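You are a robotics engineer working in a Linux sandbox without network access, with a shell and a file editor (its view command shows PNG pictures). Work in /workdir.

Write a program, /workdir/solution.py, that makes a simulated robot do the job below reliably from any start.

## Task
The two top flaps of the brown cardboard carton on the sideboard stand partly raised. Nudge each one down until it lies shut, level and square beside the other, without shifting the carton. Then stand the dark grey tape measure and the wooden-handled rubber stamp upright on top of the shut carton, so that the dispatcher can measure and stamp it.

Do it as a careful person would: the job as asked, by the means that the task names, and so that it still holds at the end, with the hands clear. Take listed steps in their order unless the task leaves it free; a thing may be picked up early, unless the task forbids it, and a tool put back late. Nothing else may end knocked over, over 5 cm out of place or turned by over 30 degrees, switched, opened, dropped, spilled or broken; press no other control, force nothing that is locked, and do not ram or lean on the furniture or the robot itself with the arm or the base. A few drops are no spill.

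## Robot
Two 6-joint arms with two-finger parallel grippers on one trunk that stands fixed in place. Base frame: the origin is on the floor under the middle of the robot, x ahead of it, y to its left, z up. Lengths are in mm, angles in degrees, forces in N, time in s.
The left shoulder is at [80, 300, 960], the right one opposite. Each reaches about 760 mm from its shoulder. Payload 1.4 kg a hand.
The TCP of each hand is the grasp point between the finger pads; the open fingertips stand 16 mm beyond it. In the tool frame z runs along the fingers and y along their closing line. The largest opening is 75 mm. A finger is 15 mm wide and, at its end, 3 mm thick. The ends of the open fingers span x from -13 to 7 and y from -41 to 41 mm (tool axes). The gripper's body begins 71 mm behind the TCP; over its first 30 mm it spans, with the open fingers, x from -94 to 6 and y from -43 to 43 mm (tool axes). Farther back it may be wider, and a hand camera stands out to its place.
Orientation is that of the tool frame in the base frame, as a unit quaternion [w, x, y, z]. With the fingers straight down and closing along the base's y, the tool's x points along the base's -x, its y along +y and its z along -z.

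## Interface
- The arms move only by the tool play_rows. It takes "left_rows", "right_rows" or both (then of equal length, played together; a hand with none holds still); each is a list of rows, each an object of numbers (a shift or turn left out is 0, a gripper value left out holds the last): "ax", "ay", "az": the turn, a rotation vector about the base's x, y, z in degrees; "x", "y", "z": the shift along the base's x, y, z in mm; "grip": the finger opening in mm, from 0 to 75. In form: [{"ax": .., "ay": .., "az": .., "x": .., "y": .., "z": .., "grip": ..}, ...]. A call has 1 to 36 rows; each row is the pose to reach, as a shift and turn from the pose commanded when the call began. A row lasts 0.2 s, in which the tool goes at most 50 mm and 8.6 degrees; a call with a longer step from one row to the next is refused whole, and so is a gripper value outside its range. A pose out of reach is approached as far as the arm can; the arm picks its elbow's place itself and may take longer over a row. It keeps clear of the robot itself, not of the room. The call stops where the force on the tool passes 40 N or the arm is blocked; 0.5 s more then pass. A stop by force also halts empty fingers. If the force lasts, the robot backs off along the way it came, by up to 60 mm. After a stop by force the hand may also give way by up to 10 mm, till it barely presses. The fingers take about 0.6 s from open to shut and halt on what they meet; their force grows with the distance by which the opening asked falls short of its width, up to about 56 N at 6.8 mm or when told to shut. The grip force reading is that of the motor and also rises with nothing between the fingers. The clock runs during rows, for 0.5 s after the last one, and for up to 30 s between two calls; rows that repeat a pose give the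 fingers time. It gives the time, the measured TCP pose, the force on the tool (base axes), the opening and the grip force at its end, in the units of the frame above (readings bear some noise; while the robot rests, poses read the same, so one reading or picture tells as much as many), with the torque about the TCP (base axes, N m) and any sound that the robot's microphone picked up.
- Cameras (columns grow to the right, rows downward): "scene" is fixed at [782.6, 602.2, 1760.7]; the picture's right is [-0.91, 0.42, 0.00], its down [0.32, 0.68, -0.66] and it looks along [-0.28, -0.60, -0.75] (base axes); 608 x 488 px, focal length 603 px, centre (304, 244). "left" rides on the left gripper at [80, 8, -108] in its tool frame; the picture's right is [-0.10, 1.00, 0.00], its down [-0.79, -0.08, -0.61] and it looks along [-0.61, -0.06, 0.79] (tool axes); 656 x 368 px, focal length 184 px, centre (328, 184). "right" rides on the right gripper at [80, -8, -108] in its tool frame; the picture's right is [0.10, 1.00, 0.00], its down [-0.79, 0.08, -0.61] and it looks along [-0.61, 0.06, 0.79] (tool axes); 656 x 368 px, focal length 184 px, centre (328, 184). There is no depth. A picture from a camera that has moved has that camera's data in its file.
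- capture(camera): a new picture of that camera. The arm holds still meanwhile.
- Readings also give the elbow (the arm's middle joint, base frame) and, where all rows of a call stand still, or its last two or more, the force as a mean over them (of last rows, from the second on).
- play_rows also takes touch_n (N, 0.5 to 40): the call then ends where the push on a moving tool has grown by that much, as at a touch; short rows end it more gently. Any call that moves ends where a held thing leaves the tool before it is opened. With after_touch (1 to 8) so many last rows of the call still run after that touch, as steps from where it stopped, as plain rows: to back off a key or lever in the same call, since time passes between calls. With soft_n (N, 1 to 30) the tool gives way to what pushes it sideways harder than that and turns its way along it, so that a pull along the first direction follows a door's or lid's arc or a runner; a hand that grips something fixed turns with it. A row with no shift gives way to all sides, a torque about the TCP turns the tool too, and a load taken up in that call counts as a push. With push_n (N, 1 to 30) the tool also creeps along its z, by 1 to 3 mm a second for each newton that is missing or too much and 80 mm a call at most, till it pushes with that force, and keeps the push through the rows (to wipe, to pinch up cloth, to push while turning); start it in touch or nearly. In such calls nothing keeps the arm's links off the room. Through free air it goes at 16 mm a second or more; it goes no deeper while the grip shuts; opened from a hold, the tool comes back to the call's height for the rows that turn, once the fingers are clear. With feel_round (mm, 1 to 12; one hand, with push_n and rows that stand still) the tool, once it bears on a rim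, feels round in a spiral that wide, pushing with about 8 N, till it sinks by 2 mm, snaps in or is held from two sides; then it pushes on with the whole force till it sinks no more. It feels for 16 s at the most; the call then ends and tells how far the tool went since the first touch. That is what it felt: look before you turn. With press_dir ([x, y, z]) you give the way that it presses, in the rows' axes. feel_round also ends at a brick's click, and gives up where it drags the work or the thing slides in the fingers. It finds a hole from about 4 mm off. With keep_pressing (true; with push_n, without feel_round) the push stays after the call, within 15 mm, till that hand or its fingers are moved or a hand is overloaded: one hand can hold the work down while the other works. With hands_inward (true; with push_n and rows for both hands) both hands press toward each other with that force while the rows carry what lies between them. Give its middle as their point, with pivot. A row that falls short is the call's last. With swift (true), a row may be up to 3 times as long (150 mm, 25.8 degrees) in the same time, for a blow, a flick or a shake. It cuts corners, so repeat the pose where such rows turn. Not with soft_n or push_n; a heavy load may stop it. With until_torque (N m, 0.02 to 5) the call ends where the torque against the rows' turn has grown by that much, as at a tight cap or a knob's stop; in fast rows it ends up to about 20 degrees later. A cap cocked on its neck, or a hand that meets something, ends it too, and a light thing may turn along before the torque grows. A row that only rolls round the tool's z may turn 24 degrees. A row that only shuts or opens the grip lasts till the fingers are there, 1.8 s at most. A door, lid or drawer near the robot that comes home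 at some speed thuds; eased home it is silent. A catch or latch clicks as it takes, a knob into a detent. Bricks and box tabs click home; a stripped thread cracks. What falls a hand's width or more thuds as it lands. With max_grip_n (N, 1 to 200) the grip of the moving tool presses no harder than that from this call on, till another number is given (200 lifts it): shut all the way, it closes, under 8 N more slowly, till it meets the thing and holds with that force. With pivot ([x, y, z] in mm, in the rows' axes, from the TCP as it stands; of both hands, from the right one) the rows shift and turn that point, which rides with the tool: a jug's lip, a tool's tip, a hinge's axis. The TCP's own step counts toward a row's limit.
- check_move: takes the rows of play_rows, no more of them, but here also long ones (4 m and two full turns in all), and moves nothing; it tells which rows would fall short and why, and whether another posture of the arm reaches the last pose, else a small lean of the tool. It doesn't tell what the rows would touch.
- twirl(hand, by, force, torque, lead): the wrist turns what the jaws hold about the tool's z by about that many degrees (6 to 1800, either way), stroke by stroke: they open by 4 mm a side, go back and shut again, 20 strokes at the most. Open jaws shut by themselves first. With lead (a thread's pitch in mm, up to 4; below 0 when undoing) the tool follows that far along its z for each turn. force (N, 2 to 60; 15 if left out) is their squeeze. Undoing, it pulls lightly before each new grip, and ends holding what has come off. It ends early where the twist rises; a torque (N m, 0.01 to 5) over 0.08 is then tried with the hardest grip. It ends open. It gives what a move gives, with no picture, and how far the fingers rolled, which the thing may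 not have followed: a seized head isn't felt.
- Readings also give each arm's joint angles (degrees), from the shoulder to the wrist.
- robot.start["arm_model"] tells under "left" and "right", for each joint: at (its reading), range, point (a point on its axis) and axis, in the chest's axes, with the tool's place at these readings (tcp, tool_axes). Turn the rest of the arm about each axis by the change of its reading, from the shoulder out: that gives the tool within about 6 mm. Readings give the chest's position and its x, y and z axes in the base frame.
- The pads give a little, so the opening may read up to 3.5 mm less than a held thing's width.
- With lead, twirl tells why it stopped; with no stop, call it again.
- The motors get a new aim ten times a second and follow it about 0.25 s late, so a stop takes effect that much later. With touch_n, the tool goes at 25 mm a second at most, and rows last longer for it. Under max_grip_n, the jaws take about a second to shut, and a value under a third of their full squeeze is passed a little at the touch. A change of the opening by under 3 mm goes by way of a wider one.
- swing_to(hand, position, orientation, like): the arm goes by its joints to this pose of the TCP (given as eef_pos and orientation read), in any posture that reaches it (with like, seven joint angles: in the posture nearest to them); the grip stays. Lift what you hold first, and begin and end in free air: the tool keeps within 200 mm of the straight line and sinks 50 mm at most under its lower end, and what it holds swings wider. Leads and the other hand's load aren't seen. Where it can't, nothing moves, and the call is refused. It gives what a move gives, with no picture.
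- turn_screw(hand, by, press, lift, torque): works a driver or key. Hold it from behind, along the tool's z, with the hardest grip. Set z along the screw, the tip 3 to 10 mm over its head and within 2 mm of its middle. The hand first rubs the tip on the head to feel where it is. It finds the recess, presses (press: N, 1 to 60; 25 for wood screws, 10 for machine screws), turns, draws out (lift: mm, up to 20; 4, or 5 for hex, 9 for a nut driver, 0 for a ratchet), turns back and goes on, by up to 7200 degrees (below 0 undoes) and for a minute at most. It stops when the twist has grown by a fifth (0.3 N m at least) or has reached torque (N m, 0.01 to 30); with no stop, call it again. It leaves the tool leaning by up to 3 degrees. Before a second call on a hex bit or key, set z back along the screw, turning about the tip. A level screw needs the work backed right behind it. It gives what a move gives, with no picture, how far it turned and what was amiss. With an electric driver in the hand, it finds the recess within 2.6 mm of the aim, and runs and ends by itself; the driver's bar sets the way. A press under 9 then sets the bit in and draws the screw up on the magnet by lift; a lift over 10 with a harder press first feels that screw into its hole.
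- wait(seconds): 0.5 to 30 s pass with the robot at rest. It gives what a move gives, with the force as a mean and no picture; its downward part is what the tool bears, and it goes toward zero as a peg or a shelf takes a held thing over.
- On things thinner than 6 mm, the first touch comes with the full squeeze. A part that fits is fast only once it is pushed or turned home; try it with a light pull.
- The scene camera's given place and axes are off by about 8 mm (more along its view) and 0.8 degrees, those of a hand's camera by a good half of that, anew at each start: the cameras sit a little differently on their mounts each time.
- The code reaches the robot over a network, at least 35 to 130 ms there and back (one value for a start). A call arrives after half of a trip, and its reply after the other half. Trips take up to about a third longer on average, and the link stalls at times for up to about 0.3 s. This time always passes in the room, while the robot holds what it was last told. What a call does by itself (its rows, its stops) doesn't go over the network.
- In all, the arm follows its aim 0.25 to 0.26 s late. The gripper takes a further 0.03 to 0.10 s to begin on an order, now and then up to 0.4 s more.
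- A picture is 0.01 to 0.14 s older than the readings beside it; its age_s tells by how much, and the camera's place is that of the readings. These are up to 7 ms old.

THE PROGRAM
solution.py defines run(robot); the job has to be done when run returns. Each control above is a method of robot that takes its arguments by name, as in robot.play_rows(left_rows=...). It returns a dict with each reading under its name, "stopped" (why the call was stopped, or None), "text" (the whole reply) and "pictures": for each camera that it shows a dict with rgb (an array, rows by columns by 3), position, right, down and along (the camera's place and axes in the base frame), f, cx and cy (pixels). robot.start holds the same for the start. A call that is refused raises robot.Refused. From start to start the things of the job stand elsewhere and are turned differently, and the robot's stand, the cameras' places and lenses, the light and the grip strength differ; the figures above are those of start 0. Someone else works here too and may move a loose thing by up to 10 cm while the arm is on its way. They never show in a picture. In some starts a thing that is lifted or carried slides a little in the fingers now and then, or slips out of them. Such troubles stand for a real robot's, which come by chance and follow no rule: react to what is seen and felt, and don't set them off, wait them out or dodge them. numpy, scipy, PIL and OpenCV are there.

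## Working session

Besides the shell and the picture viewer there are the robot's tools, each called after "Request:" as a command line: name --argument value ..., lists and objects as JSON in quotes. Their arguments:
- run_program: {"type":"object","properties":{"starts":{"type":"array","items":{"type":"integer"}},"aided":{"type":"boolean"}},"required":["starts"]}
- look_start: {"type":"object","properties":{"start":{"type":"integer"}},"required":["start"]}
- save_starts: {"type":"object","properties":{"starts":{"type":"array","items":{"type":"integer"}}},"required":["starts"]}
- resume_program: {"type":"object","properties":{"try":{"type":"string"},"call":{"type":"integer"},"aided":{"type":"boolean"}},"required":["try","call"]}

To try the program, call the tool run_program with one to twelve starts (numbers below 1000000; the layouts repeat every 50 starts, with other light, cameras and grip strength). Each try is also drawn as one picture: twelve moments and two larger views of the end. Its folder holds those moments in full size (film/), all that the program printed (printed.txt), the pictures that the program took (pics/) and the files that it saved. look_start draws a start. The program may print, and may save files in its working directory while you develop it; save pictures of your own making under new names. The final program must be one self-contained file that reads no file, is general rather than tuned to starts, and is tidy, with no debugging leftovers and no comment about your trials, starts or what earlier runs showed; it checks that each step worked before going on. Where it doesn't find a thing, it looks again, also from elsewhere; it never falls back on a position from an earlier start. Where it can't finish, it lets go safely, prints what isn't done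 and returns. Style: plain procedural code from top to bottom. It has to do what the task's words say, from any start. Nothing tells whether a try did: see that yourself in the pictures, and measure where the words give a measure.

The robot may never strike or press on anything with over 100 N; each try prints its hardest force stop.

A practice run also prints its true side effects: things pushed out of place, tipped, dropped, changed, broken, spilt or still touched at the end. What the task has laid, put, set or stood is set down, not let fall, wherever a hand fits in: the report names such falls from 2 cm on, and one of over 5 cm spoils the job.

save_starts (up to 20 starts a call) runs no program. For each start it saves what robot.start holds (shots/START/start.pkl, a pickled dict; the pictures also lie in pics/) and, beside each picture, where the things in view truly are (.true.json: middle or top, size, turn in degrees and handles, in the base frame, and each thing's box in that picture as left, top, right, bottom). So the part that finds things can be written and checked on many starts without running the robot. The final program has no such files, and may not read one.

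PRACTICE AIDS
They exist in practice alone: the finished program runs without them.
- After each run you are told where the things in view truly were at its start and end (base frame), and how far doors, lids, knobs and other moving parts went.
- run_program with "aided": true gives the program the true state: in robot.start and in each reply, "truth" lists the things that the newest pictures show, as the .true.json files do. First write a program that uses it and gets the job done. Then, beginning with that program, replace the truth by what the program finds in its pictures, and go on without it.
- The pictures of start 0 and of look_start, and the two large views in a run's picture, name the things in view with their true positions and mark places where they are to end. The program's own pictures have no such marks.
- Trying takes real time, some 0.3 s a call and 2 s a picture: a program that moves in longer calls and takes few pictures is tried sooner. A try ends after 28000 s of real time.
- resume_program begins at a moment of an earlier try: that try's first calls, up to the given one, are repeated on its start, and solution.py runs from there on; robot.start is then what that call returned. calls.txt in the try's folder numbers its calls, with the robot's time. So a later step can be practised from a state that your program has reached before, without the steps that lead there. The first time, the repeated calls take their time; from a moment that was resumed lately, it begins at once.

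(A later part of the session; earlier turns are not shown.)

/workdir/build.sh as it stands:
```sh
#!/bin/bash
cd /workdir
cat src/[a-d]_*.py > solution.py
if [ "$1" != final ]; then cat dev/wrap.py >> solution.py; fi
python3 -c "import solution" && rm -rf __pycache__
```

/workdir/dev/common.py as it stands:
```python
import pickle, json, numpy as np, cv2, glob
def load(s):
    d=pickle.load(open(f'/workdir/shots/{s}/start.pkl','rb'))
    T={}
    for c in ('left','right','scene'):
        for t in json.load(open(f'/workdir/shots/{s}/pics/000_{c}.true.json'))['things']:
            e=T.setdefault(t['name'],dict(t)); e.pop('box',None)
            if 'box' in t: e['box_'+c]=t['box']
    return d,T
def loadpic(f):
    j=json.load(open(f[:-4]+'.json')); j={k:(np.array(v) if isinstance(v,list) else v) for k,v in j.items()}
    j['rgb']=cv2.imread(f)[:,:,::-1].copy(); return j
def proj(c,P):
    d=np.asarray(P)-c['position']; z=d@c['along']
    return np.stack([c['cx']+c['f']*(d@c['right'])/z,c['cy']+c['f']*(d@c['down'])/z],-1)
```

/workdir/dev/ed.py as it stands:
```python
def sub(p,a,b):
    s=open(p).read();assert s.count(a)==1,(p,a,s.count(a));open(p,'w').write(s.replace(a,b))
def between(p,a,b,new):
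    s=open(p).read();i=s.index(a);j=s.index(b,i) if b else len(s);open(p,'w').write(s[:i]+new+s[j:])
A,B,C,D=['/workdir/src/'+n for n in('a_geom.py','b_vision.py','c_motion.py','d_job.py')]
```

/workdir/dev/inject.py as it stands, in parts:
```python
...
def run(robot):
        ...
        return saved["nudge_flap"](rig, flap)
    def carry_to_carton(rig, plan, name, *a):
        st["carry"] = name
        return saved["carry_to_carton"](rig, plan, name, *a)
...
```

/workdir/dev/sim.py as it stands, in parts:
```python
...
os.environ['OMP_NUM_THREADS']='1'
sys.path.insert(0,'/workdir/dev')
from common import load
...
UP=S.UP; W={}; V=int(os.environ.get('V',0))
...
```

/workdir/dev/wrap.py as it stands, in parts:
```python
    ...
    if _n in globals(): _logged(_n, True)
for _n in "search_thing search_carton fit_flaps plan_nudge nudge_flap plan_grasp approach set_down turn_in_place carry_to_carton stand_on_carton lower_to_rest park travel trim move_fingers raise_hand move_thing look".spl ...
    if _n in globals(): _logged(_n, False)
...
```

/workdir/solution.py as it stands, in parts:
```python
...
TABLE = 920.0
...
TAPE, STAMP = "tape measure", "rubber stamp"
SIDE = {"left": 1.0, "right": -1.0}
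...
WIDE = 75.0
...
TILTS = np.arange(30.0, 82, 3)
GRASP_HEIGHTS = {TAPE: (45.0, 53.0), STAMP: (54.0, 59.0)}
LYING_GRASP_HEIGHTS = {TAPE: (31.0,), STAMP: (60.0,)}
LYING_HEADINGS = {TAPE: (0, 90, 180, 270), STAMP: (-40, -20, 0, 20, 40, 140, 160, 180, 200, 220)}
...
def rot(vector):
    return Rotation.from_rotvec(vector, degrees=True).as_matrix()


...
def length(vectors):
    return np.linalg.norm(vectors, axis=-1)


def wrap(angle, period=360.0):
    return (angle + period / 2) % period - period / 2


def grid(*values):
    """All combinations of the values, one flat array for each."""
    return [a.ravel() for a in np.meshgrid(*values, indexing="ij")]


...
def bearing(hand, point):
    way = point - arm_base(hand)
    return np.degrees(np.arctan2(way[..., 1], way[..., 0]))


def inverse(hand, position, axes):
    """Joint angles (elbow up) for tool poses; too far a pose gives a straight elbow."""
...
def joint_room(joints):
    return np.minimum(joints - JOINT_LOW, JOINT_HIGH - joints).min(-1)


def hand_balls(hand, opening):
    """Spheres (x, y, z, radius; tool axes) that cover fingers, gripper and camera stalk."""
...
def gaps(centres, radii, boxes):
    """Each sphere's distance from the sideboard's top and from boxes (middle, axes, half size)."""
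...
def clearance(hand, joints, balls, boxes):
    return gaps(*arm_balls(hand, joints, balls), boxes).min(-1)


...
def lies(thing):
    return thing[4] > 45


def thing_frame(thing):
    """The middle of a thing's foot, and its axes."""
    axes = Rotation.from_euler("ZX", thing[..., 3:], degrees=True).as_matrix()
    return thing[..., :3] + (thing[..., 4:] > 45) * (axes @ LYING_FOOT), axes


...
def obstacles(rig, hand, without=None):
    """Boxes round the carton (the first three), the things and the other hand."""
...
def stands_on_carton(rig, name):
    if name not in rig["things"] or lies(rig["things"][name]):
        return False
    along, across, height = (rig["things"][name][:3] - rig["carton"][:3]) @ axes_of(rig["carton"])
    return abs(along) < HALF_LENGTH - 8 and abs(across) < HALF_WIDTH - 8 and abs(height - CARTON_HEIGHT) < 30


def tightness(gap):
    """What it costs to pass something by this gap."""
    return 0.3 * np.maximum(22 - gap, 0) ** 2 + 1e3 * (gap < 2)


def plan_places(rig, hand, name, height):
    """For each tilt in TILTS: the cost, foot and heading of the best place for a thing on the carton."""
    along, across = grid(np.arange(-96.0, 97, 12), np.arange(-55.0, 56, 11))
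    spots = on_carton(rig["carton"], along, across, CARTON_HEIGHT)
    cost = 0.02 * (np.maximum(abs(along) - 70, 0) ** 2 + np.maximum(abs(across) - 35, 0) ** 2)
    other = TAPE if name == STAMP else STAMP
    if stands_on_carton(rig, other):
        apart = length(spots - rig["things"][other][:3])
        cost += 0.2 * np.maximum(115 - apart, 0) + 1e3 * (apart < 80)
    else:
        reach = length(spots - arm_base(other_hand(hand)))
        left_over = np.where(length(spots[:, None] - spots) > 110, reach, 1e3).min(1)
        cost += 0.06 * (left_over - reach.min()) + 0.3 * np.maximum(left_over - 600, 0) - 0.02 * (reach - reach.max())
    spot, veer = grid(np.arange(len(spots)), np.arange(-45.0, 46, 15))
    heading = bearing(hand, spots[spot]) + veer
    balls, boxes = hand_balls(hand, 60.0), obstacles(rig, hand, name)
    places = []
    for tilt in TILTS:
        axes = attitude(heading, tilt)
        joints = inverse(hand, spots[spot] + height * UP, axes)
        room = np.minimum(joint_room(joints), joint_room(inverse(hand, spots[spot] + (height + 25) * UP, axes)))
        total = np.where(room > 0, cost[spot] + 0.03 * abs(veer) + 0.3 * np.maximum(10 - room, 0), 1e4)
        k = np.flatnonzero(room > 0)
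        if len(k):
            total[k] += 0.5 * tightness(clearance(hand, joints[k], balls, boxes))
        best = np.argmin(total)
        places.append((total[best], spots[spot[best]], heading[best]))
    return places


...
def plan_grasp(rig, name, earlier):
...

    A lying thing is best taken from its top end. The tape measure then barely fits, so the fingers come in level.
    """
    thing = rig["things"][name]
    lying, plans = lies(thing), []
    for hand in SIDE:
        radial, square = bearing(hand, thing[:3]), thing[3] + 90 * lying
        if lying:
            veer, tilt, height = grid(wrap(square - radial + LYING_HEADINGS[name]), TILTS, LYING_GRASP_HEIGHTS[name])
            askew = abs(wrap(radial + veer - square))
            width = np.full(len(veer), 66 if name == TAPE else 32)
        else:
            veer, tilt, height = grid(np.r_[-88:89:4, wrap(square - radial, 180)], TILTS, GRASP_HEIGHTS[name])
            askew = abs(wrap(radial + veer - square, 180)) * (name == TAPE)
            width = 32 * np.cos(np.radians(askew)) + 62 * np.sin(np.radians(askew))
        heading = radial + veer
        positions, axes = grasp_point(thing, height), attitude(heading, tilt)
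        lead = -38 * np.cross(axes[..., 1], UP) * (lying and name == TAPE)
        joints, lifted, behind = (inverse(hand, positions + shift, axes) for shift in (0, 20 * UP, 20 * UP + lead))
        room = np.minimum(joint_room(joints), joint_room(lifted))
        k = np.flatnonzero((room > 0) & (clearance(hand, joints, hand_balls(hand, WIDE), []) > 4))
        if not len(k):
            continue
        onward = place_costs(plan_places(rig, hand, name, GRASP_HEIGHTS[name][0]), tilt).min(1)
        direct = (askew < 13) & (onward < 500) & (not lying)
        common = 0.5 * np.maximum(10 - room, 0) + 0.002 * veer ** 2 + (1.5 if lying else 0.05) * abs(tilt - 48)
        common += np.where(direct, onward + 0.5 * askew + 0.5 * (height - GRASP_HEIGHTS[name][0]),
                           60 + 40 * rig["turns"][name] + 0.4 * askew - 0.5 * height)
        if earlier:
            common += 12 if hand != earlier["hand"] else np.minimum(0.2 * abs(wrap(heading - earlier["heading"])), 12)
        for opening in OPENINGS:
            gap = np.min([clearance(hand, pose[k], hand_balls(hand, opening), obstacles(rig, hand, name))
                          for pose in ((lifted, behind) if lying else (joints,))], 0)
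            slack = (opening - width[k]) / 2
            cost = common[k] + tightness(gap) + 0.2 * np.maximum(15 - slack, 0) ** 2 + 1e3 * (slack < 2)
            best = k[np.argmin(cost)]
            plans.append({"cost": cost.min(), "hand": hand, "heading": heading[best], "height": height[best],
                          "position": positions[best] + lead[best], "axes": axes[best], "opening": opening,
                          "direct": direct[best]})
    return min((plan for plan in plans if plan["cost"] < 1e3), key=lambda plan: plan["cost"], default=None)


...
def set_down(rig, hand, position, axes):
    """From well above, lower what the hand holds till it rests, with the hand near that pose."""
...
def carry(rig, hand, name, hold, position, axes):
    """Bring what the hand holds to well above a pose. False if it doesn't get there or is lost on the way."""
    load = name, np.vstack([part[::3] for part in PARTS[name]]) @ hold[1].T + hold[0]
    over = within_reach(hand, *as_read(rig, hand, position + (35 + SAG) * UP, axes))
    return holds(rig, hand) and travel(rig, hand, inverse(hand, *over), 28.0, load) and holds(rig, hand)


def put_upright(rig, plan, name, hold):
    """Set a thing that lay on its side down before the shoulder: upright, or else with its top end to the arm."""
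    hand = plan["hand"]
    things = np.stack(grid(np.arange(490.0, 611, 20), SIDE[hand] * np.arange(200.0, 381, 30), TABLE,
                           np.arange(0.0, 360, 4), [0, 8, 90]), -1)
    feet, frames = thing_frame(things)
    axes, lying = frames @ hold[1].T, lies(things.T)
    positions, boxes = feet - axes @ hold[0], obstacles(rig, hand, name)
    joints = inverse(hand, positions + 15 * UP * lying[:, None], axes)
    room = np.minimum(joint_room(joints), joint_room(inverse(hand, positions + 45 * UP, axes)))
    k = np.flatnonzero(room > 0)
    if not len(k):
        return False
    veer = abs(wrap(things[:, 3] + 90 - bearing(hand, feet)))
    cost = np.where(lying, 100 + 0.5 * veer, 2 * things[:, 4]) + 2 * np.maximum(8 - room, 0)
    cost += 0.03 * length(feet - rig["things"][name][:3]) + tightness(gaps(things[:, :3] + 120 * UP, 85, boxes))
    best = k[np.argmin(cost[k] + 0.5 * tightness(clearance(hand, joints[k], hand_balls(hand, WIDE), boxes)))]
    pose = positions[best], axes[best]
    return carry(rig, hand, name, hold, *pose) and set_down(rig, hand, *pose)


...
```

```bash
cd /workdir && cat > dev/e.py <<'E'
import sys; sys.path.insert(0,'/workdir/dev')
from ed import *
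sub(D,'''            veer, tilt, height = grid(wrap(square - radial + LYING_HEADINGS[name]), TILTS, LYING_GRASP_HEIGHTS[name])
''','''            veers = wrap(square - radial + LYING_HEADINGS[name])
            veer, tilt, height = grid(veers, TILTS[TILTS < 56], LYING_GRASP_HEIGHT[name])
''')
sub(A,'LYING_GRASP_HEIGHTS = {TAPE: (31.0,), STAMP: (60.0,)}','LYING_GRASP_HEIGHT = {TAPE: 31.0, STAMP: 60.0}')
sub(D,'''        k = np.flatnonzero((room > 0) & (clearance(hand, joints, hand_balls(hand, WIDE), []) > 4))
''','''        k = np.flatnonzero(room > 0)
''')
sub(D,'''            gap = np.min([clearance(hand, pose[k], hand_balls(hand, opening), obstacles(rig, hand, name))
                          for pose in ((lifted, behind) if lying else (joints,))], 0)
            slack = (opening - width[k]) / 2
            cost = common[k] + tightness(gap) + 0.2 * np.maximum(15 - slack, 0) ** 2 + 1e3 * (slack < 2)
''','''            slack = (opening - width[k]) / 2
            cost = common[k] + 0.2 * np.maximum(15 - slack, 0) ** 2 + 1e3 * (slack < 2)
            for pose in (joints, lifted, behind) if lying else (joints,):
                cost += tightness(clearance(hand, pose[k], hand_balls(hand, opening), obstacles(rig, hand, name)))
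''')
between(D,'def put_upright','def carry_to_carton','''def put_upright(rig, hand, name, hold):
    """Set a thing that lay on its side down before the shoulder: upright, or else with its top end to the arm."""
    things = np.stack(grid(np.arange(490.0, 611, 20), SIDE[hand] * np.arange(200.0, 381, 30), TABLE,
                           np.arange(0.0, 360, 4), [0, 8, 90]), -1)
    feet, frames = thing_frame(things)
    axes = frames @ hold[1].T
    positions, boxes = feet - axes @ hold[0], obstacles(rig, hand, name)
    joints, lifted = inverse(hand, positions, axes), inverse(hand, positions + 45 * UP, axes)
    room = np.minimum(joint_room(joints), joint_room(lifted))
    k = np.flatnonzero(room > 0)
    if not len(k):
        return False
    veer = abs(wrap(things[:, 3] + 90 - bearing(hand, feet)))
    cost = np.where(lies(things.T), 100 + 0.5 * veer, 2 * things[:, 4]) + 2 * np.maximum(8 - room, 0)
    cost += 0.03 * length(feet - rig["things"][name][:3]) + tightness(gaps(things[:, :3] + 120 * UP, 85, boxes))
    for pose in (joints, lifted):
        cost[k] += tightness(clearance(hand, pose[k], hand_balls(hand, WIDE), boxes))
    best = k[np.argmin(cost[k])]
    pose = positions[best], axes[best]
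    return cost[best] < 1e3 and carry(rig, hand, name, hold, *pose) and set_down(rig, hand, *pose)


''')
sub(D,'put_upright(rig, plan, name, hold)','put_upright(rig, hand, name, hold)')
sub('/workdir/dev/wrap.py','turn_in_place carry_to_carton','turn_in_place put_upright carry_to_carton')
E
python3 dev/e.py && ./build.sh && export OMP_NUM_THREADS=1 OPENBLAS_NUM_THREADS=1 && (timeout 280 python3 -u dev/sim.py 0 40 Lt; timeout 280 python3 -u dev/sim.py 0 40 Ls) 2>&1 | tail -90 | sed -E 's/\. +/ /g; s/(\? ){5,}/?? /g' | cut -c1-170; cat dev/inject.py >> solution.py; echo 'MODES=["slip1"]' >> solution.py
```

```text
4 [ 615 47 1050 29 90.] gap-0 ?? RlU^ ?? NOTDONE  | other -2 slide<lower<set_down
7 [ 644 -77 1050 81 90.] gap-0 ?? RlU^ ?? NOTDONE  | 
14 [ 639 -147 1050 -102 90.] gap-0 ?? RlU^ ?? NOTDONE  | 
15 [ 670 -146 920 -56 90.] gap19 TrU TrU^ RlU^  | load 8 travel<carry<put_upright
16 [512 -89 920 125 90.] gap9 ? TrL TrL TrU TrU^ RlU^  | carton 7 slide<trim<approach
17 [ 619 -95 1050 133 90.] gap-0 ?? RlU^ ?? NOTDONE  | 
19 [ 453 -85 1050 -166 90.] gap-0 TlU TlU ? TlU^ RlU^  | carton 6 slide<trim<approach
25 [ 595 -231 920 -77 90.] gap26 ?? RrU^ ?? NOTDONE  | 
35 [ 622 -158 1050 -19 90.] gap-0 ?? RlU^ ?? NOTDONE  | 
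39 [ 522 -57 1050 -123 90.] gap-0 TlU TlU^ RlU^  | carton 8 slide<trim<approach
{'notdone': 6, 'hit': np.int64(0), 'other': 1, 'load': 1, 'carton': 3} calls 42.6 grips 3.50 149s
1 [641 168 920 147 90.] gap38 TrU TrU^ ? RlL RlU RlU^  | carton 3 slide<approach<appr
4 [ 623 124 1050 29 90.] gap1 TlU ? TlU ? TlU ? TlU ? TlU ? TlU ? TlU ? TlU ? TlU ?? TlU ? TlU ? TlU ? TlU ? TlU ? TlU ? TlU ? TlU ? TlU ?? NOTDONE NOTDONE  | 
9 [ 511 13 1050 -80 90.] gap1 TrU^ ? RlU RlU^  | other 6 slide<trim<approach
10 [ 552 14 1050 54 90.] gap1 TrU^ ? ? ? RlL RlU RlU^  | other 10 slide<approach<appr
12 [653 261 920 65 90.] gap50 TlU^ RlL RlU RlU^  | carton 8 travel<carry<carry_to_carton
15 [ 560 111 1050 16 90.] gap1 TrU^ ?? NOTDONE  | other -3 slide<set_down<carry_to_carton
17 [ 590 39 1050 133 90.] gap1 TrU^ ?? NOTDONE  | 
21 [ 552 49 1050 32 90.] gap1 TrU^ ?? NOTDONE  | other -1 slide<set_down<carry_to_carton
28 [ 586 40 1050 12 90.] gap1 TrU^ ?? NOTDONE  | 
29 [588 305 920 95 90.] gap11 TrU^ RlL ? RlL ? RlL ? RlL ? RlL ? RlL ? RlL ? RlL ? RlL ? RlL ? RlL ? RlL ? RlL ? RlL ? RlL ? RlL ? RlL ? RlL ? NOTDONE  | load 8 travel<ca
{'notdone': 6, 'hit': np.int64(0), 'carton': 2, 'other': 4, 'load': 1} calls 50.6 grips 4.25 180s
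```

```bash
cd /workdir && cat > dev/e.py <<'E'
import sys; sys.path.insert(0,'/workdir/dev')
from ed import *
sub(D,'''            veers = wrap(square - radial + LYING_HEADINGS[name])
            veer, tilt, height = grid(veers, TILTS[TILTS < 56], LYING_GRASP_HEIGHT[name])
''','''            veer, tilt, height = grid(wrap(square - radial + LYING_HEADINGS[name]), TILTS, LYING_GRASP_HEIGHT[name])
''')
sub(D,'''    things = np.stack(grid(np.arange(490.0, 611, 20), SIDE[hand] * np.arange(200.0, 381, 30), TABLE,
                           np.arange(0.0, 360, 4), [0, 8, 90]), -1)
    feet, frames = thing_frame(things)
    axes = frames @ hold[1].T
''','''    x, y, z, yaw, roll, lean = grid(np.arange(490.0, 611, 20), SIDE[hand] * np.arange(200.0, 381, 30), TABLE,
                                    np.arange(0.0, 360, 5), [0, 90], [-8, 0, 8, 20])
    spots = np.c_[x, y, z]
    feet, frames = thing_frame(np.c_[spots, yaw, roll])
    axes = frames @ hold[1].T @ rot(lean[:, None] * [0, 1, 0])
''')
sub(D,'''    veer = abs(wrap(things[:, 3] + 90 - bearing(hand, feet)))
    cost = np.where(lies(things.T), 100 + 0.5 * veer, 2 * things[:, 4]) + 2 * np.maximum(8 - room, 0)
    cost += 0.03 * length(feet - rig["things"][name][:3]) + tightness(gaps(things[:, :3] + 120 * UP, 85, boxes))
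''','''    cost = np.where(roll, 100 + 0.5 * abs(wrap(yaw + 90 - bearing(hand, feet))), 1e3 * (lean > 8))
    cost += 2 * abs(lean) + 2 * np.maximum(8 - room, 0)
    cost += 0.03 * length(spots - rig["things"][name][:3]) + tightness(gaps(spots + 120 * UP, 85, boxes))
''')
sub(D,'''    if stands_on_carton(rig, other):
        apart = length(spots - rig["things"][other][:3])
        cost += 0.2 * np.maximum(115 - apart, 0) + 1e3 * (apart < 80)
    else:
''','''    if other in rig["things"]:
        apart = length(spots - rig["things"][other][:3])
        cost += 0.2 * np.maximum(115 - apart, 0) + 1e3 * (apart < 80)
    if not stands_on_carton(rig, other):
''')
E
python3 dev/e.py && ./build.sh && export OMP_NUM_THREADS=1 OPENBLAS_NUM_THREADS=1 && (timeout 280 python3 -u dev/sim.py 0 40 Lt; timeout 280 python3 -u dev/sim.py 0 40 Ls) 2>&1 | tail -90 | sed -E 's/\. +/ /g; s/(\? ){5,}/?? /g' | cut -c1-130; cat dev/inject.py >> solution.py; echo 'MODES=["slip1"]' >> solution.py
```

```text
4 [ 615 47 1050 29 90.] gap-0 TrL TrU TrU^ RlU^  | lean -20 slide<lower<set_down
7 [ 644 -77 1050 81 90.] gap-0 TrL ? TlL ? TrL ? TrL ? TrL ? TrL ? TrL ? TrL ? TrL ? RlU^ TrL ? TrL ? TrL ? TrL ? TrL ? TrL ? TrL 
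15 [ 670 -146 920 -56 90.] gap19 TrU TrU^ RlU^  | load 8 travel<carry<put_upright
16 [512 -89 920 125 90.] gap9 ? TrL TrL TrU TrU^ RlU^  | carton 7 slide<trim<approach
19 [ 453 -85 1050 -166 90.] gap-0 TlU TlU^ RlU^  | carton 6 slide<trim<approach
25 [ 595 -231 920 -77 90.] gap26 ?? RrU^ ?? NOTDONE  | 
39 [ 522 -57 1050 -123 90.] gap-0 TlU TlU^ RlU^  | carton 8 slide<trim<approach
{'notdone': 2, 'hit': np.int64(0), 'lean': 1, 'load': 1, 'carton': 3} calls 50.3 grips 4.15 204s
1 [641 168 920 147 90.] gap38 TrU TrU^ ? RlL RlU RlU^  | carton 3 slide<approach<appr
4 [ 623 124 1050 29 90.] gap1 TlU TlU^ RlL^ ? RlL^ ? RlL^ ? RlL^ ? RlL^ ? ? ? RlL^ ? RlL^ ? RlL^ ? RlL^ ? RlL^ ? RlL^ ? RlL^ ? RlL
12 [653 261 920 65 90.] gap50 TlU^ RlL RlU RlU^  | carton 8 travel<carry<carry_to_carton
17 [ 590 39 1050 133 90.] gap1 TrU^ RlL RlU RlU^  | carton 7 slide<approach<appr
21 [ 552 49 1050 32 90.] gap1 TrU^ ?? RrU RrU^  | other 0 slide<trim<approach
28 [ 586 40 1050 12 90.] gap1 TrU^ RlL^ ? RlL^ ? RlL^ ? RlL^ ? RlL^ ? RlL^ ? RlL^ ? RlL^ ? RlL^ ? RlL^ ? RlL^ ? RlL^ ? RlL^ ? RlL^
29 [588 305 920 95 90.] gap11 TrU^ RlL ? RlL ? RlL ? RlL ? RlL ? RlL ? RlL ? RlL ? RlL ? RlL ? RlL ? RlL ? RlL ? RlL ? RlL ? RlL ?
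{'notdone': 3, 'hit': np.int64(0), 'carton': 3, 'other': 2, 'load': 1} calls 57.5 grips 4.88 222s
```

Request:
run_program --starts '[3000,3012,3013,3015,3016,3018,3020,3022,3024,3026,3030,3033]' --aided true

```text
start 3000: the program ran to its end; ended at 205 s after 121 calls; force stops 0; side effects: none; picture: runs/014_start3000/film.png
truly, at the start (base frame, mm): untaped carton front flap middle [537.0, 101.0, 1076.0], turned to 34.8 degrees (shut 0.0, open 170.0); untaped carton back flap middle [653.0, 77.0, 1076.0], turned to 34.9 degrees (shut 0.0, open 170.0); tape measure middle [502.0, -208.0, 953.0], turned 104.0 degrees; untaped carton middle [595.0, 89.0, 983.0], turned -101.0 degrees; rubber stamp middle [528.0, 357.0, 959.0], turned 177.0 degrees; right case latch middle [437.0, 577.0, 934.0], turned to 100.0 degrees (shut 0.0, open 100.0); pin box middle [658.0, 148.0, 954.0], turned -101.0 degrees; bolt box middle [634.0, 30.0, 954.0], turned -101.0 degrees
truly, at the end (base frame, mm): untaped carton front flap middle [546.0, 99.0, 1048.0], turned to -0.0 degrees (shut 0.0, open 170.0); untaped carton back flap middle [645.0, 79.0, 1048.0], turned to -0.0 degrees (shut 0.0, open 170.0); tape measure middle [593.0, 166.0, 1083.0], turned 163.0 degrees; untaped carton middle [595.0, 89.0, 983.0], turned -101.0 degrees; rubber stamp middle [562.0, 44.0, 1089.0], turned 143.0 degrees
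truly, parts that move: untaped carton front flap turns from 0 (shut) to 170 (open) degrees: 34.8 at the start, -0 to 34.8 on the way, -0 at the end; untaped carton back flap turns from 0 (shut) to 170 (open) degrees: 34.9 at the start, -0 to 34.9 on the way, -0 at the end; right case latch turns from 0 (shut) to 100 (open) degrees: 100 at the start, 100 to 100 on the way, 100 at the end; tool case lid turns from 180 (shut) to 0 (open) degrees: -0 at the start, -0 to -0 on the way, -0 at the end
INJECT slip1 tape measure
clock 204 calls 121

start 3012: the program ran to its end; ended at 213 s after 120 calls; force stops 0; side effects: none; picture: runs/014_start3012/film.png
truly, at the start (base frame, mm): untaped carton front flap middle [537.0, 42.0, 1076.0], turned to 34.8 degrees (shut 0.0, open 170.0); untaped carton back flap middle [555.0, 160.0, 1076.0], turned to 34.9 degrees (shut 0.0, open 170.0); tape measure middle [584.0, -130.0, 953.0], turned -58.0 degrees; untaped carton middle [546.0, 101.0, 983.0], turned -8.0 degrees; rubber stamp middle [661.0, 279.0, 959.0], turned 15.0 degrees; bolt box middle [603.0, 143.0, 954.0], turned -8.0 degrees; right case latch middle [487.0, 627.0, 934.0], turned to 100.0 degrees (shut 0.0, open 100.0)
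truly, at the end (base frame, mm): untaped carton front flap middle [539.0, 51.0, 1048.0], turned to -0.0 degrees (shut 0.0, open 170.0); untaped carton back flap middle [553.0, 151.0, 1048.0], turned to -0.0 degrees (shut 0.0, open 170.0); tape measure middle [501.0, 66.0, 1083.0], turned 39.0 degrees; untaped carton middle [546.0, 101.0, 983.0], turned -8.0 degrees; rubber stamp middle [626.0, 122.0, 1089.0], turned 1.0 degrees; right case latch middle [487.0, 627.0, 934.0], turned to 100.0 degrees (shut 0.0, open 100.0)
truly, parts that move: untaped carton front flap turns from 0 (shut) to 170 (open) degrees: 34.8 at the start, -0 to 34.8 on the way, -0 at the end; untaped carton back flap turns from 0 (shut) to 170 (open) degrees: 34.9 at the start, -0 to 34.9 on the way, -0 at the end; right case latch turns from 0 (shut) to 100 (open) degrees: 100 at the start, 100 to 100 on the way, 100 at the end
INJECT slip1 rubber stamp
clock 212 calls 120

start 3013: the program ran to its end; ended at 291 s after 161 calls; force stops 0; side effects: none; picture: runs/014_start3013/film.png
truly, at the start (base frame, mm): untaped carton front flap middle [569.0, -26.0, 1076.0], turned to 34.8 degrees (shut 0.0, open 170.0); untaped carton back flap middle [575.0, -144.0, 1076.0], turned to 34.9 degrees (shut 0.0, open 170.0); tape measure middle [609.0, -263.0, 953.0], turned 43.0 degrees; untaped carton middle [572.0, -85.0, 983.0], turned -177.0 degrees; rubber stamp middle [568.0, 241.0, 959.0], turned -39.0 degrees; right case latch middle [437.0, 577.0, 934.0], turned to 100.0 degrees (shut 0.0, open 100.0); hex socket middle [620.0, 560.0, 936.0], turned -90.0 degrees
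truly, at the end (base frame, mm): untaped carton front flap middle [569.0, -35.0, 1048.0], turned to -0.0 degrees (shut 0.0, open 170.0); untaped carton back flap middle [575.0, -135.0, 1048.0], turned to -0.0 degrees (shut 0.0, open 170.0); tape measure middle [584.0, -119.0, 1083.0], turned 18.0 degrees; untaped carton middle [572.0, -85.0, 983.0], turned -177.0 degrees; rubber stamp middle [502.0, -58.0, 1089.0], turned -16.0 degrees; right case latch middle [437.0, 577.0, 934.0], turned to 100.0 degrees (shut 0.0, open 100.0); hex socket middle [620.0, 560.0, 936.0], turned -90.0 degrees
truly, parts that move: untaped carton front flap turns from 0 (shut) to 170 (open) degrees: 34.8 at the start, -0 to 34.8 on the way, -0 at the end; untaped carton back flap turns from 0 (shut) to 170 (open) degrees: 34.9 at the start, -0 to 34.9 on the way, -0 at the end; right case latch turns from 0 (shut) to 100 (open) degrees: 100 at the start, 100 to 100 on the way, 100 at the end
INJECT slip1 rubber stamp
clock 290 calls 161

start 3015: the program ran to its end; ended at 225 s after 123 calls; force stops 0; side effects: none; picture: runs/014_start3015/film.png
truly, at the start (base frame, mm): untaped carton front flap middle [564.0, 17.0, 1076.0], turned to 34.8 degrees (shut 0.0, open 170.0); untaped carton back flap middle [632.0, 115.0, 1076.0], turned to 34.9 degrees (shut 0.0, open 170.0); tape measure middle [722.0, -259.0, 953.0], turned -167.0 degrees; untaped carton middle [598.0, 66.0, 983.0], turned -35.0 degrees; rubber stamp middle [517.0, 305.0, 959.0], turned -46.0 degrees; pin box middle [569.0, 147.0, 954.0], turned -35.0 degrees; bolt box middle [668.0, 79.0, 954.0], turned -35.0 degrees; right case latch middle [587.0, 627.0, 934.0], turned to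 100.0 degrees (shut 0.0, open 100.0); fourth sideboard door middle [471.0, 330.0, 477.0], turned to 0.0 degrees (shut 0.0, open 100.0)
truly, at the end (base frame, mm): untaped carton front flap middle [569.0, 25.0, 1048.0], turned to -0.0 degrees (shut 0.0, open 170.0); untaped carton back flap middle [627.0, 107.0, 1048.0], turned to -0.0 degrees (shut 0.0, open 170.0); tape measure middle [549.0, 53.0, 1083.0], turned -144.0 degrees; untaped carton middle [598.0, 66.0, 983.0], turned -35.0 degrees; rubber stamp middle [570.0, 145.0, 1089.0], turned -67.0 degrees
truly, parts that move: untaped carton front flap turns from 0 (shut) to 170 (open) degrees: 34.8 at the start, -0 to 34.8 on the way, -0 at the end; untaped carton back flap turns from 0 (shut) to 170 (open) degrees: 34.9 at the start, -0 to 34.9 on the way, -0 at the end; right case latch turns from 0 (shut) to 100 (open) degrees: 100 at the start, 100 to 100 on the way, 100 at the end; fourth sideboard door turns from 0 (shut) to 100 (open) degrees: 0 at the start, 0 to 0 on the way, 0 at the end
INJECT slip1 rubber stamp
clock 224 calls 123

start 3016: the program ran to its end; ended at 307 s after 173 calls; force stops 0; side effects: none; picture: runs/014_start3016/film.png
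truly, at the start (base frame, mm): untaped carton front flap middle [482.0, -5.0, 1076.0], turned to 34.8 degrees (shut 0.0, open 170.0); untaped carton back flap middle [482.0, 113.0, 1076.0], turned to 34.8 degrees (shut 0.0, open 170.0); tape measure middle [559.0, -304.0, 953.0], turned 52.0 degrees; untaped carton middle [482.0, 54.0, 983.0], turned 0.0 degrees; rubber stamp middle [565.0, 214.0, 959.0], turned 38.0 degrees; right case latch middle [437.0, 527.0, 934.0], turned to 100.0 degrees (shut 0.0, open 100.0); bolt box middle [532.0, 104.0, 954.0], turned 0.0 degrees; hex socket middle [620.0, 510.0, 936.0], turned -90.0 degrees; tool case middle [560.0, 615.0, 937.0], turned -90.0 degrees; hex socket middle [650.0, 540.0, 936.0], turned -90.0 degrees; left case latch middle [437.0, 703.0, 934.0], turned to 100.0 degrees (shut 0.0, open 100.0)
truly, at the end (base frame, mm): untaped carton front flap middle [482.0, 3.0, 1048.0], turned to -0.0 degrees (shut 0.0, open 170.0); untaped carton back flap middle [482.0, 104.0, 1048.0], turned to -0.0 degrees (shut 0.0, open 170.0); tape measure middle [515.0, 28.0, 1083.0], turned 35.0 degrees; untaped carton middle [482.0, 54.0, 983.0], turned 0.0 degrees; rubber stamp middle [416.0, 85.0, 1089.0], turned -30.0 degrees; right case latch middle [437.0, 527.0, 934.0], turned to 100.0 degrees (shut 0.0, open 100.0); hex socket middle [620.0, 510.0, 936.0], turned -90.0 degrees; hex socket middle [650.0, 540.0, 936.0], turned -90.0 degrees
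truly, parts that move: untaped carton front flap turns from 0 (shut) to 170 (open) degrees: 34.8 at the start, -0 to 34.8 on the way, -0 at the end; untaped carton back flap turns from 0 (shut) to 170 (open) degrees: 34.8 at the start, -0 to 34.8 on the way, -0 at the end; right case latch turns from 0 (shut) to 100 (open) degrees: 100 at the start, 100 to 100 on the way, 100 at the end; left case latch turns from 0 (shut) to 100 (open) degrees: 100 at the start, 100 to 100 on the way, 100 at the end; tool case lid turns from 180 (shut) to 0 (open) degrees: -0 at the start, -0 to -0 on the way, -0 at the end
INJECT slip1 rubber stamp
clock 306 calls 173

start 3018: the program ran to its end; ended at 289 s after 156 calls; force stops 0; side effects: none; picture: runs/014_start3018/film.png
truly, at the start (base frame, mm): untaped carton front flap middle [643.0, -55.0, 1076.0], turned to 34.8 degrees (shut 0.0, open 170.0); untaped carton back flap middle [737.0, 17.0, 1076.0], turned to 34.9 degrees (shut 0.0, open 170.0); tape measure middle [611.0, -308.0, 953.0], turned -138.0 degrees; untaped carton middle [690.0, -19.0, 983.0], turned -53.0 degrees; rubber stamp middle [608.0, 241.0, 959.0], turned -44.0 degrees; right case latch middle [587.0, 627.0, 934.0], turned to 100.0 degrees (shut 0.0, open 100.0); fourth sideboard door middle [471.0, 330.0, 477.0], turned to 0.0 degrees (shut 0.0, open 100.0); pin box middle [687.0, 67.0, 954.0], turned -53.0 degrees
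truly, at the end (base frame, mm): untaped carton front flap middle [650.0, -50.0, 1048.0], turned to -0.0 degrees (shut 0.0, open 170.0); untaped carton back flap middle [730.0, 12.0, 1048.0], turned to -0.0 degrees (shut 0.0, open 170.0); tape measure middle [652.0, -78.0, 1083.0], turned 20.0 degrees; untaped carton middle [690.0, -19.0, 983.0], turned -53.0 degrees; rubber stamp middle [626.0, 28.0, 1089.0], turned -64.0 degrees
truly, parts that move: untaped carton front flap turns from 0 (shut) to 170 (open) degrees: 34.8 at the start, -0 to 34.8 on the way, -0 at the end; untaped carton back flap turns from 0 (shut) to 170 (open) degrees: 34.9 at the start, -0 to 34.9 on the way, -0 at the end; right case latch turns from 0 (shut) to 100 (open) degrees: 100 at the start, 100 to 100 on the way, 100 at the end; fourth sideboard door turns from 0 (shut) to 100 (open) degrees: 0 at the start, 0 to 0 on the way, 0 at the end
INJECT slip1 tape measure
Not done: the rubber stamp is not seen standing on the carton.
clock 289 calls 156

start 3020: the program ran to its end; ended at 285 s after 163 calls; force stops 0; side effects: none; picture: runs/014_start3020/film.png
truly, at the start (base frame, mm): untaped carton front flap middle [485.0, 183.0, 1076.0], turned to 34.8 degrees (shut 0.0, open 170.0); untaped carton back flap middle [479.0, 65.0, 1076.0], turned to 34.8 degrees (shut 0.0, open 170.0); tape measure middle [498.0, -209.0, 953.0], turned 15.0 degrees; untaped carton middle [482.0, 124.0, 983.0], turned 177.0 degrees; rubber stamp middle [462.0, 417.0, 959.0], turned -170.0 degrees; bolt box middle [430.0, 77.0, 954.0], turned 177.0 degrees; pin box middle [549.0, 71.0, 954.0], turned 177.0 degrees; right case latch middle [437.0, 627.0, 934.0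], turned to 100.0 degrees (shut 0.0, open 100.0)
truly, at the end (base frame, mm): untaped carton front flap middle [485.0, 174.0, 1048.0], turned to -0.0 degrees (shut 0.0, open 170.0); untaped carton back flap middle [480.0, 74.0, 1048.0], turned to -0.0 degrees (shut 0.0, open 170.0); tape measure middle [494.0, 86.0, 1083.0], turned 40.0 degrees; untaped carton middle [482.0, 124.0, 983.0], turned 177.0 degrees; rubber stamp middle [423.0, 158.0, 1089.0], turned 3.0 degrees; bolt box middle [430.0, 77.0, 954.0], turned 177.0 degrees
truly, parts that move: untaped carton front flap turns from 0 (shut) to 170 (open) degrees: 34.8 at the start, -0 to 34.8 on the way, -0 at the end; untaped carton back flap turns from 0 (shut) to 170 (open) degrees: 34.8 at the start, -0 to 34.8 on the way, -0 at the end; right case latch turns from 0 (shut) to 100 (open) degrees: 100 at the start, 100 to 100 on the way, 100 at the end; left case latch turns from 0 (shut) to 100 (open) degrees: 100 at the start, 100 to 100 on the way, 100 at the end; tool case lid turns from 180 (shut) to 0 (open) degrees: -0 at the start, -0 to -0 on the way, -0 at the end
INJECT slip1 rubber stamp
clock 284 calls 163

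start 3022: the program ran to its end; ended at 386 s after 156 calls; force stops 0; side effects: tape measure tipped; tape measure was dropped, not set down; tape measure was let fall 19 cm into its place; picture: runs/014_start3022/film.png
truly, at the start (base frame, mm): untaped carton front flap middle [472.0, 55.0, 1076.0], turned to 34.8 degrees (shut 0.0, open 170.0); untaped carton back flap middle [514.0, -57.0, 1076.0], turned to 34.8 degrees (shut 0.0, open 170.0); tape measure middle [566.0, -315.0, 953.0], turned 120.0 degrees; untaped carton middle [493.0, -1.0, 983.0], turned -159.0 degrees; rubber stamp middle [532.0, 308.0, 959.0], turned 48.0 degrees; right case latch middle [437.0, 577.0, 934.0], turned to 100.0 degrees (shut 0.0, open 100.0); bolt box middle [464.0, -65.0, 954.0], turned -159.0 degrees; pin box middle [576.0, -23.0, 954.0], turned -159.0 degrees
truly, at the end (base frame, mm): untaped carton front flap middle [475.0, 46.0, 1048.0], turned to -0.0 degrees (shut 0.0, open 170.0); untaped carton back flap middle [511.0, -48.0, 1048.0], turned to -0.0 degrees (shut 0.0, open 170.0); tape measure middle [481.0, -150.0, 936.0], turned -157.0 degrees; untaped carton middle [493.0, -1.0, 983.0], turned -159.0 degrees; rubber stamp middle [551.0, 55.0, 1089.0], turned 21.0 degrees; right case latch middle [437.0, 577.0, 934.0], turned to 100.0 degrees (shut 0.0, open 100.0); hex socket middle [620.0, 560.0, 936.0], turned -90.0 degrees
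truly, parts that move: untaped carton front flap turns from 0 (shut) to 170 (open) degrees: 34.8 at the start, -0 to 34.8 on the way, -0 at the end; untaped carton back flap turns from 0 (shut) to 170 (open) degrees: 34.8 at the start, -0 to 34.8 on the way, -0 at the end; right case latch turns from 0 (shut) to 100 (open) degrees: 100 at the start, 100 to 100 on the way, 100 at the end; tool case lid turns from 180 (shut) to 0 (open) degrees: -0 at the start, -0 to -0 on the way, -0 at the end
INJECT slip1 tape measure
Not done: the tape measure is not seen standing on the carton.
clock 386 calls 156

start 3024: the program ran to its end; ended at 400 s after 175 calls; force stops 0; side effects: pass stamp was dropped, not set down; rubber stamp was let fall 8 cm into its place; picture: runs/014_start3024/film.png
truly, at the start (base frame, mm): untaped carton front flap middle [678.0, -79.0, 1076.0], turned to 34.8 degrees (shut 0.0, open 170.0); untaped carton back flap middle [564.0, -47.0, 1076.0], turned to 34.9 degrees (shut 0.0, open 170.0); tape measure middle [513.0, -375.0, 953.0], turned 82.0 degrees; untaped carton middle [621.0, -63.0, 983.0], turned 75.0 degrees; rubber stamp middle [610.0, 289.0, 959.0], turned -38.0 degrees; right case latch middle [437.0, 577.0, 934.0], turned to 100.0 degrees (shut 0.0, open 100.0); bolt box middle [586.0, -2.0, 954.0], turned 75.0 degrees
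truly, at the end (base frame, mm): untaped carton front flap middle [670.0, -76.0, 1048.0], turned to -0.0 degrees (shut 0.0, open 170.0); untaped carton back flap middle [572.0, -50.0, 1048.0], turned to -0.0 degrees (shut 0.0, open 170.0); tape measure middle [596.0, -122.0, 1083.0], turned -162.0 degrees; untaped carton middle [621.0, -63.0, 983.0], turned 75.0 degrees; rubber stamp middle [587.0, 39.0, 1089.0], turned -54.0 degrees; hex socket middle [620.0, 560.0, 936.0], turned -90.0 degrees
truly, parts that move: untaped carton front flap turns from 0 (shut) to 170 (open) degrees: 34.8 at the start, -0 to 34.8 on the way, -0 at the end; untaped carton back flap turns from 0 (shut) to 170 (open) degrees: 34.9 at the start, -0 to 34.9 on the way, -0 at the end; right case latch turns from 0 (shut) to 100 (open) degrees: 100 at the start, 100 to 100 on the way, 100 at the end; tool case lid turns from 180 (shut) to 0 (open) degrees: -0 at the start, -0 to -0 on the way, -0 at the end
INJECT slip1 rubber stamp
clock 400 calls 175

start 3026: the program ran to its end; ended at 484 s after 229 calls; force stops 0; side effects: pass stamp tipped; pass stamp was dropped, not set down; rubber stamp was let fall 16 cm into its place; picture: runs/014_start3026/film.png
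truly, at the start (base frame, mm): untaped carton front flap middle [483.0, -134.0, 1076.0], turned to 34.8 degrees (shut 0.0, open 170.0); untaped carton back flap middle [513.0, -18.0, 1076.0], turned to 34.9 degrees (shut 0.0, open 170.0); tape measure middle [558.0, -308.0, 953.0], turned 96.0 degrees; untaped carton middle [498.0, -76.0, 983.0], turned -14.0 degrees; rubber stamp middle [403.0, 204.0, 959.0], turned -82.0 degrees; right case latch middle [437.0, 527.0, 934.0], turned to 100.0 degrees (shut 0.0, open 100.0); hex socket middle [620.0, 510.0, 936.0], turned -90.0 degrees; tool case middle [560.0, 615.0, 937.0], turned -90.0 degrees; bolt box middle [559.0, -40.0, 954.0], turned -14.0 degrees; left case latch middle [437.0, 703.0, 934.0], turned to 100.0 degrees (shut 0.0, open 100.0)
truly, at the end (base frame, mm): untaped carton front flap middle [485.0, -125.0, 1048.0], turned to -0.0 degrees (shut 0.0, open 170.0); untaped carton back flap middle [511.0, -27.0, 1048.0], turned to -0.0 degrees (shut 0.0, open 170.0); tape measure middle [558.0, -124.0, 1083.0], turned 20.0 degrees; untaped carton middle [498.0, -76.0, 983.0], turned -14.0 degrees; rubber stamp middle [550.0, 81.0, 936.0], turned -115.0 degrees; right case latch middle [437.0, 527.0, 934.0], turned to 100.0 degrees (shut 0.0, open 100.0); hex socket middle [620.0, 510.0, 936.0], turned -90.0 degrees
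truly, parts that move: untaped carton front flap turns from 0 (shut) to 170 (open) degrees: 34.8 at the start, -0 to 34.8 on the way, -0 at the end; untaped carton back flap turns from 0 (shut) to 170 (open) degrees: 34.9 at the start, -0 to 34.9 on the way, -0 at the end; right case latch turns from 0 (shut) to 100 (open) degrees: 100 at the start, 100 to 100 on the way, 100 at the end; left case latch turns from 0 (shut) to 100 (open) degrees: 100 at the start, 100 to 100 on the way, 100 at the end
INJECT slip1 rubber stamp
Not done: the rubber stamp is not seen standing on the carton.
clock 483 calls 229

start 3030: the program ran to its end; ended at 295 s after 160 calls; force stops 0; side effects: none; picture: runs/014_start3030/film.png
truly, at the start (base frame, mm): untaped carton front flap middle [640.0, -35.0, 1076.0], turned to 34.8 degrees (shut 0.0, open 170.0); untaped carton back flap middle [656.0, 83.0, 1076.0], turned to 34.9 degrees (shut 0.0, open 170.0); tape measure middle [531.0, -267.0, 953.0], turned 55.0 degrees; untaped carton middle [648.0, 24.0, 983.0], turned -8.0 degrees; rubber stamp middle [560.0, 287.0, 959.0], turned 41.0 degrees; right case latch middle [587.0, 527.0, 934.0], turned to 100.0 degrees (shut 0.0, open 100.0); fourth sideboard door middle [471.0, 230.0, 477.0], turned to 0.0 degrees (shut 0.0, open 100.0)
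truly, at the end (base frame, mm): untaped carton front flap middle [641.0, -26.0, 1048.0], turned to -0.0 degrees (shut 0.0, open 170.0); untaped carton back flap middle [655.0, 74.0, 1048.0], turned to -0.0 degrees (shut 0.0, open 170.0); tape measure middle [597.0, -30.0, 1083.0], turned 26.0 degrees; untaped carton middle [648.0, 24.0, 983.0], turned -8.0 degrees; rubber stamp middle [586.0, 69.0, 1089.0], turned 0.0 degrees; right case latch middle [587.0, 527.0, 934.0], turned to 100.0 degrees (shut 0.0, open 100.0)
truly, parts that move: untaped carton front flap turns from 0 (shut) to 170 (open) degrees: 34.8 at the start, -0 to 34.8 on the way, -0 at the end; untaped carton back flap turns from 0 (shut) to 170 (open) degrees: 34.9 at the start, -0 to 34.9 on the way, -0 at the end; right case latch turns from 0 (shut) to 100 (open) degrees: 100 at the start, 100 to 100 on the way, 100 at the end; fourth sideboard door turns from 0 (shut) to 100 (open) degrees: 0 at the start, 0 to 0 on the way, 0 at the end; left case latch turns from 0 (shut) to 100 (open) degrees: 100 at the start, 100 to 100 on the way, 100 at the end
INJECT slip1 rubber stamp
clock 294 calls 160

start 3033: the program ran to its end; ended at 417 s after 157 calls; force stops 0; side effects: pass stamp tipped; pass stamp was dropped, not set down; rubber stamp was let fall 18 cm into its place; picture: runs/014_start3033/film.png
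truly, at the start (base frame, mm): untaped carton front flap middle [750.0, -69.0, 1076.0], turned to 34.8 degrees (shut 0.0, open 170.0); untaped carton back flap middle [632.0, -63.0, 1076.0], turned to 34.9 degrees (shut 0.0, open 170.0); tape measure middle [464.0, -210.0, 953.0], turned -39.0 degrees; untaped carton middle [691.0, -66.0, 983.0], turned 87.0 degrees; rubber stamp middle [510.0, 302.0, 959.0], turned -63.0 degrees; right case latch middle [487.0, 527.0, 934.0], turned to 100.0 degrees (shut 0.0, open 100.0); hex socket middle [670.0, 510.0, 936.0], turned -90.0 degrees
truly, at the end (base frame, mm): untaped carton front flap middle [742.0, -68.0, 1048.0], turned to -0.0 degrees (shut 0.0, open 170.0); untaped carton back flap middle [641.0, -64.0, 1048.0], turned to -0.0 degrees (shut 0.0, open 170.0); tape measure middle [641.0, -142.0, 1083.0], turned 15.0 degrees; untaped carton middle [691.0, -66.0, 983.0], turned 87.0 degrees; rubber stamp middle [709.0, 141.0, 936.0], turned 134.0 degrees; right case latch middle [487.0, 527.0, 934.0], turned to 100.0 degrees (shut 0.0, open 100.0); hex socket middle [670.0, 510.0, 936.0], turned -90.0 degrees
truly, parts that move: untaped carton front flap turns from 0 (shut) to 170 (open) degrees: 34.8 at the start, -0 to 34.8 on the way, -0 at the end; untaped carton back flap turns from 0 (shut) to 170 (open) degrees: 34.9 at the start, -0 to 34.9 on the way, -0 at the end; right case latch turns from 0 (shut) to 100 (open) degrees: 100 at the start, 100 to 100 on the way, 100 at the end; left case latch turns from 0 (shut) to 100 (open) degrees: 100 at the start, 100 to 100 on the way, 100 at the end
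INJECT slip1 rubber stamp
Not done: the rubber stamp is not seen standing on the carton.
clock 417 calls 157
```

```bash
cd /workdir && python3 dev/sum.py $(ls -dv runs/014*) | sed -E 's/ F .*INJECT/ INJECT/; s/ nc[0-9]+//g; s/!travel@[0-9]+ !carry_to_carton@[0-9]+ g52//; s/g45 g0 //' | cut -c1-700
```

```text
014_start3000 INJECT slip 218  <me@54 -52 42 0 -7 0> !move_thing@54 ANEW@54 .83 g75 .81 .72 A:l/75/T g32 g54 <me@89 143 332 130 66 0> .82 .75 g75 .80 .68 A:l/75/T g29 g52 <st@116 34 -313 130 -34 0> .61 .79 .49
014_start3012 INJECT slip 223 *73 g45 g1  <st@77 -30 4 0 1 0> !move_thing@77 ANEW@77 .82 g75 .71 .72 A:l/75/T g29 <st@106 -12 -158 221 -14 11> g52 <st@115 7 -3 -91 -1 -11> .78 .76 .58
014_start3013 INJECT slip 629 *75 !carry_to_carton@76 g52 <st@79 -59 -78 -23 129 89> !move_thing@79 ANEW@79 .65 g75 .64 .61 A:l/75/F g33 g54 <st@108 -20 38 0 -255 0> .61 .90 g75 .87 .88 A:l/75/F g30 g52 <st@133 1 -9 23 174 -89> .86 .91 g75 .84 .77 A:l/75/T g29 g52 <st@156 12 -250 130 -25 0> .67 .70 .58
014_start3015 INJECT slip 179  <st@86 15 6 0 28 0> !move_thing@86 ANEW@86 .75 g75 .71 .72 A:l/75/T g29 g52 <st@118 38 -166 130 -49 0> .66 .79 .71
014_start3016 INJECT slip 418 *72  <st@76 17 32 -23 -54 89> !move_thing@76 ANEW@76 .48 !plan_grasp@86 A:None ANEW@86 .52 g75 .45 .49 A:l/75/F g32 g54 <st@118 -81 30 0 -13 0> .59 .83 g75 .73 .86 <st@129 0 2 0 -2 0> A:l/75/F g29 g52 <st@141 21 12 23 30 -89> .86 .79 g74 .78 .70 A:l/75/T g28 g52 <st@168 -106 -205 130 -29 0> .64 .63 .52
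014_start3018 INJECT slip 580  <me@52 100 -12 0 121 0> !move_thing@52 ANEW@52 .88 g75 .67 .69 A:r/75/T g32 g54 <me@84 -59 242 130 37 -1> .75 .75 .75 .67 A:l/75/T g29 <st@99 3 -202 171 -20 3> g52 <st@108 15 -11 -41 0 -3> .55 .78 .34 !find_near@113 ANEW@113 LOST LOST LOST !find_anew@131 .78 .30 !find_near@136 ANEW@136 LOST LOST LOST !find_anew@154
014_start3020 INJECT slip 300 *73  <st@77 35 37 -23 290 89> !move_thing@77 ANEW@77 .60 g75 .57 .61 A:l/75/F g33 g54 <st@106 5 -68 0 -267 0> .61 .79 g75 .78 .84 A:l/75/F g30 g52 <st@131 7 -14 23 181 -89> .82 .88 g75 .83 .83 A:l/75/T g30 g52 <st@158 -86 -214 130 -31 0> .57 .69 .70
014_start3022 INJECT slip 542  <me@48 -85 165 -17 -277 89> !move_thing@48 ANEW@48 !plan_grasp@54 A:None ANEW@54 !plan_grasp@58 A:None ANEW@58 !plan_grasp@62 A:None ANEW@62 !plan_grasp@66 A:None ANEW@66 !plan_grasp@70 A:None ANEW@70 !plan_grasp@74 A:None ANEW@74 !plan_grasp@78 A:None ANEW@78 !plan_grasp@82 A:None ANEW@82 .87 .83 .75 A:l/75/T g29 g52 <st@110 19 -253 130 -27 0> .71 .74 !plan_grasp@114 A:None ANEW@114 !plan_grasp@120 A:None ANEW@120 !plan_grasp@124 A:None ANEW@124 !plan_grasp@128 A:None ANEW@128 !plan_grasp@132 A:None ANEW@132 !plan_grasp@136 A:None ANEW@136 !plan_grasp@140 A:None ANEW@140 !plan_grasp@144 A:None ANEW@144 !plan_grasp@148 A:None ANEW@148 .73
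014_start3024 INJECT slip 518 !carry_to_carton@95 g52 <st@98 -23 -250 130 -16 0> !move_thing@98 ANEW@98 !plan_grasp@104 A:None ANEW@104 .36 !find_near@112 A:None ANEW@112 !plan_grasp@118 A:None ANEW@118 !plan_grasp@122 A:None ANEW@122 .38 !find_near@130 A:None ANEW@130 .38 !find_near@140 A:None ANEW@140 !plan_grasp@146 A:None ANEW@146 LOST .80 .33 !find_near@161 ANEW@161 LOST
014_start3026 INJECT slip 394 *101  <st@105 147 -123 -23 -33 89> !move_thing@105 ANEW@105 LOST LOST LOST !find_anew@123 .66 .19 !find_near@130 A:None ANEW@130 LOST .21 !find_near@146 A:None ANEW@146 .53 g75 .33 !find_near@159 A:None ANEW@159 .15 !find_near@169 A:None ANEW@169 .27 !find_near@179 A:None ANEW@179 LOST .10 !find_near@195 A:None ANEW@195 LOST .21 !find_near@211 A:None ANEW@211 !plan_grasp@217 A:None ANEW@217 !plan_grasp@221 A:None ANEW@221 .67
014_start3030 INJECT slip 584  <st@73 16 -204 107 -11 89> !move_thing@73 ANEW@73 .52 g60 .56 g74 .59 A:l/75/F g33 g55 <st@105 -84 171 -130 -69 0> .61 .75 g75 .85 .87 A:l/75/F g30 g52 <st@132 1 5 23 55 -89> .86 .84 g75 .80 .74 A:l/75/T g30 g52 <st@155 93 -190 130 -16 0> .74 .55 .69
014_start3033 INJECT slip 419 *69  <st@73 199 -161 -23 197 89> !move_thing@73 ANEW@73 !plan_grasp@79 A:None ANEW@79 !plan_grasp@83 A:None ANEW@83 !plan_grasp@87 A:None ANEW@87 !plan_grasp@91 A:None ANEW@91 !plan_grasp@95 A:None ANEW@95 !plan_grasp@99 A:None ANEW@99 !plan_grasp@103 A:None ANEW@103 !plan_grasp@107 A:None ANEW@107 .78 !plan_grasp@115 A:None ANEW@115 !plan_grasp@121 A:None ANEW@121 !plan_grasp@125 A:None ANEW@125 !plan_grasp@129 A:None ANEW@129 !plan_grasp@133 A:None ANEW@133 !plan_grasp@137 A:None ANEW@137 !plan_grasp@141 A:None ANEW@141 !plan_grasp@145 A:None ANEW@145 !plan_grasp@149 A:None ANEW@149 .78
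```

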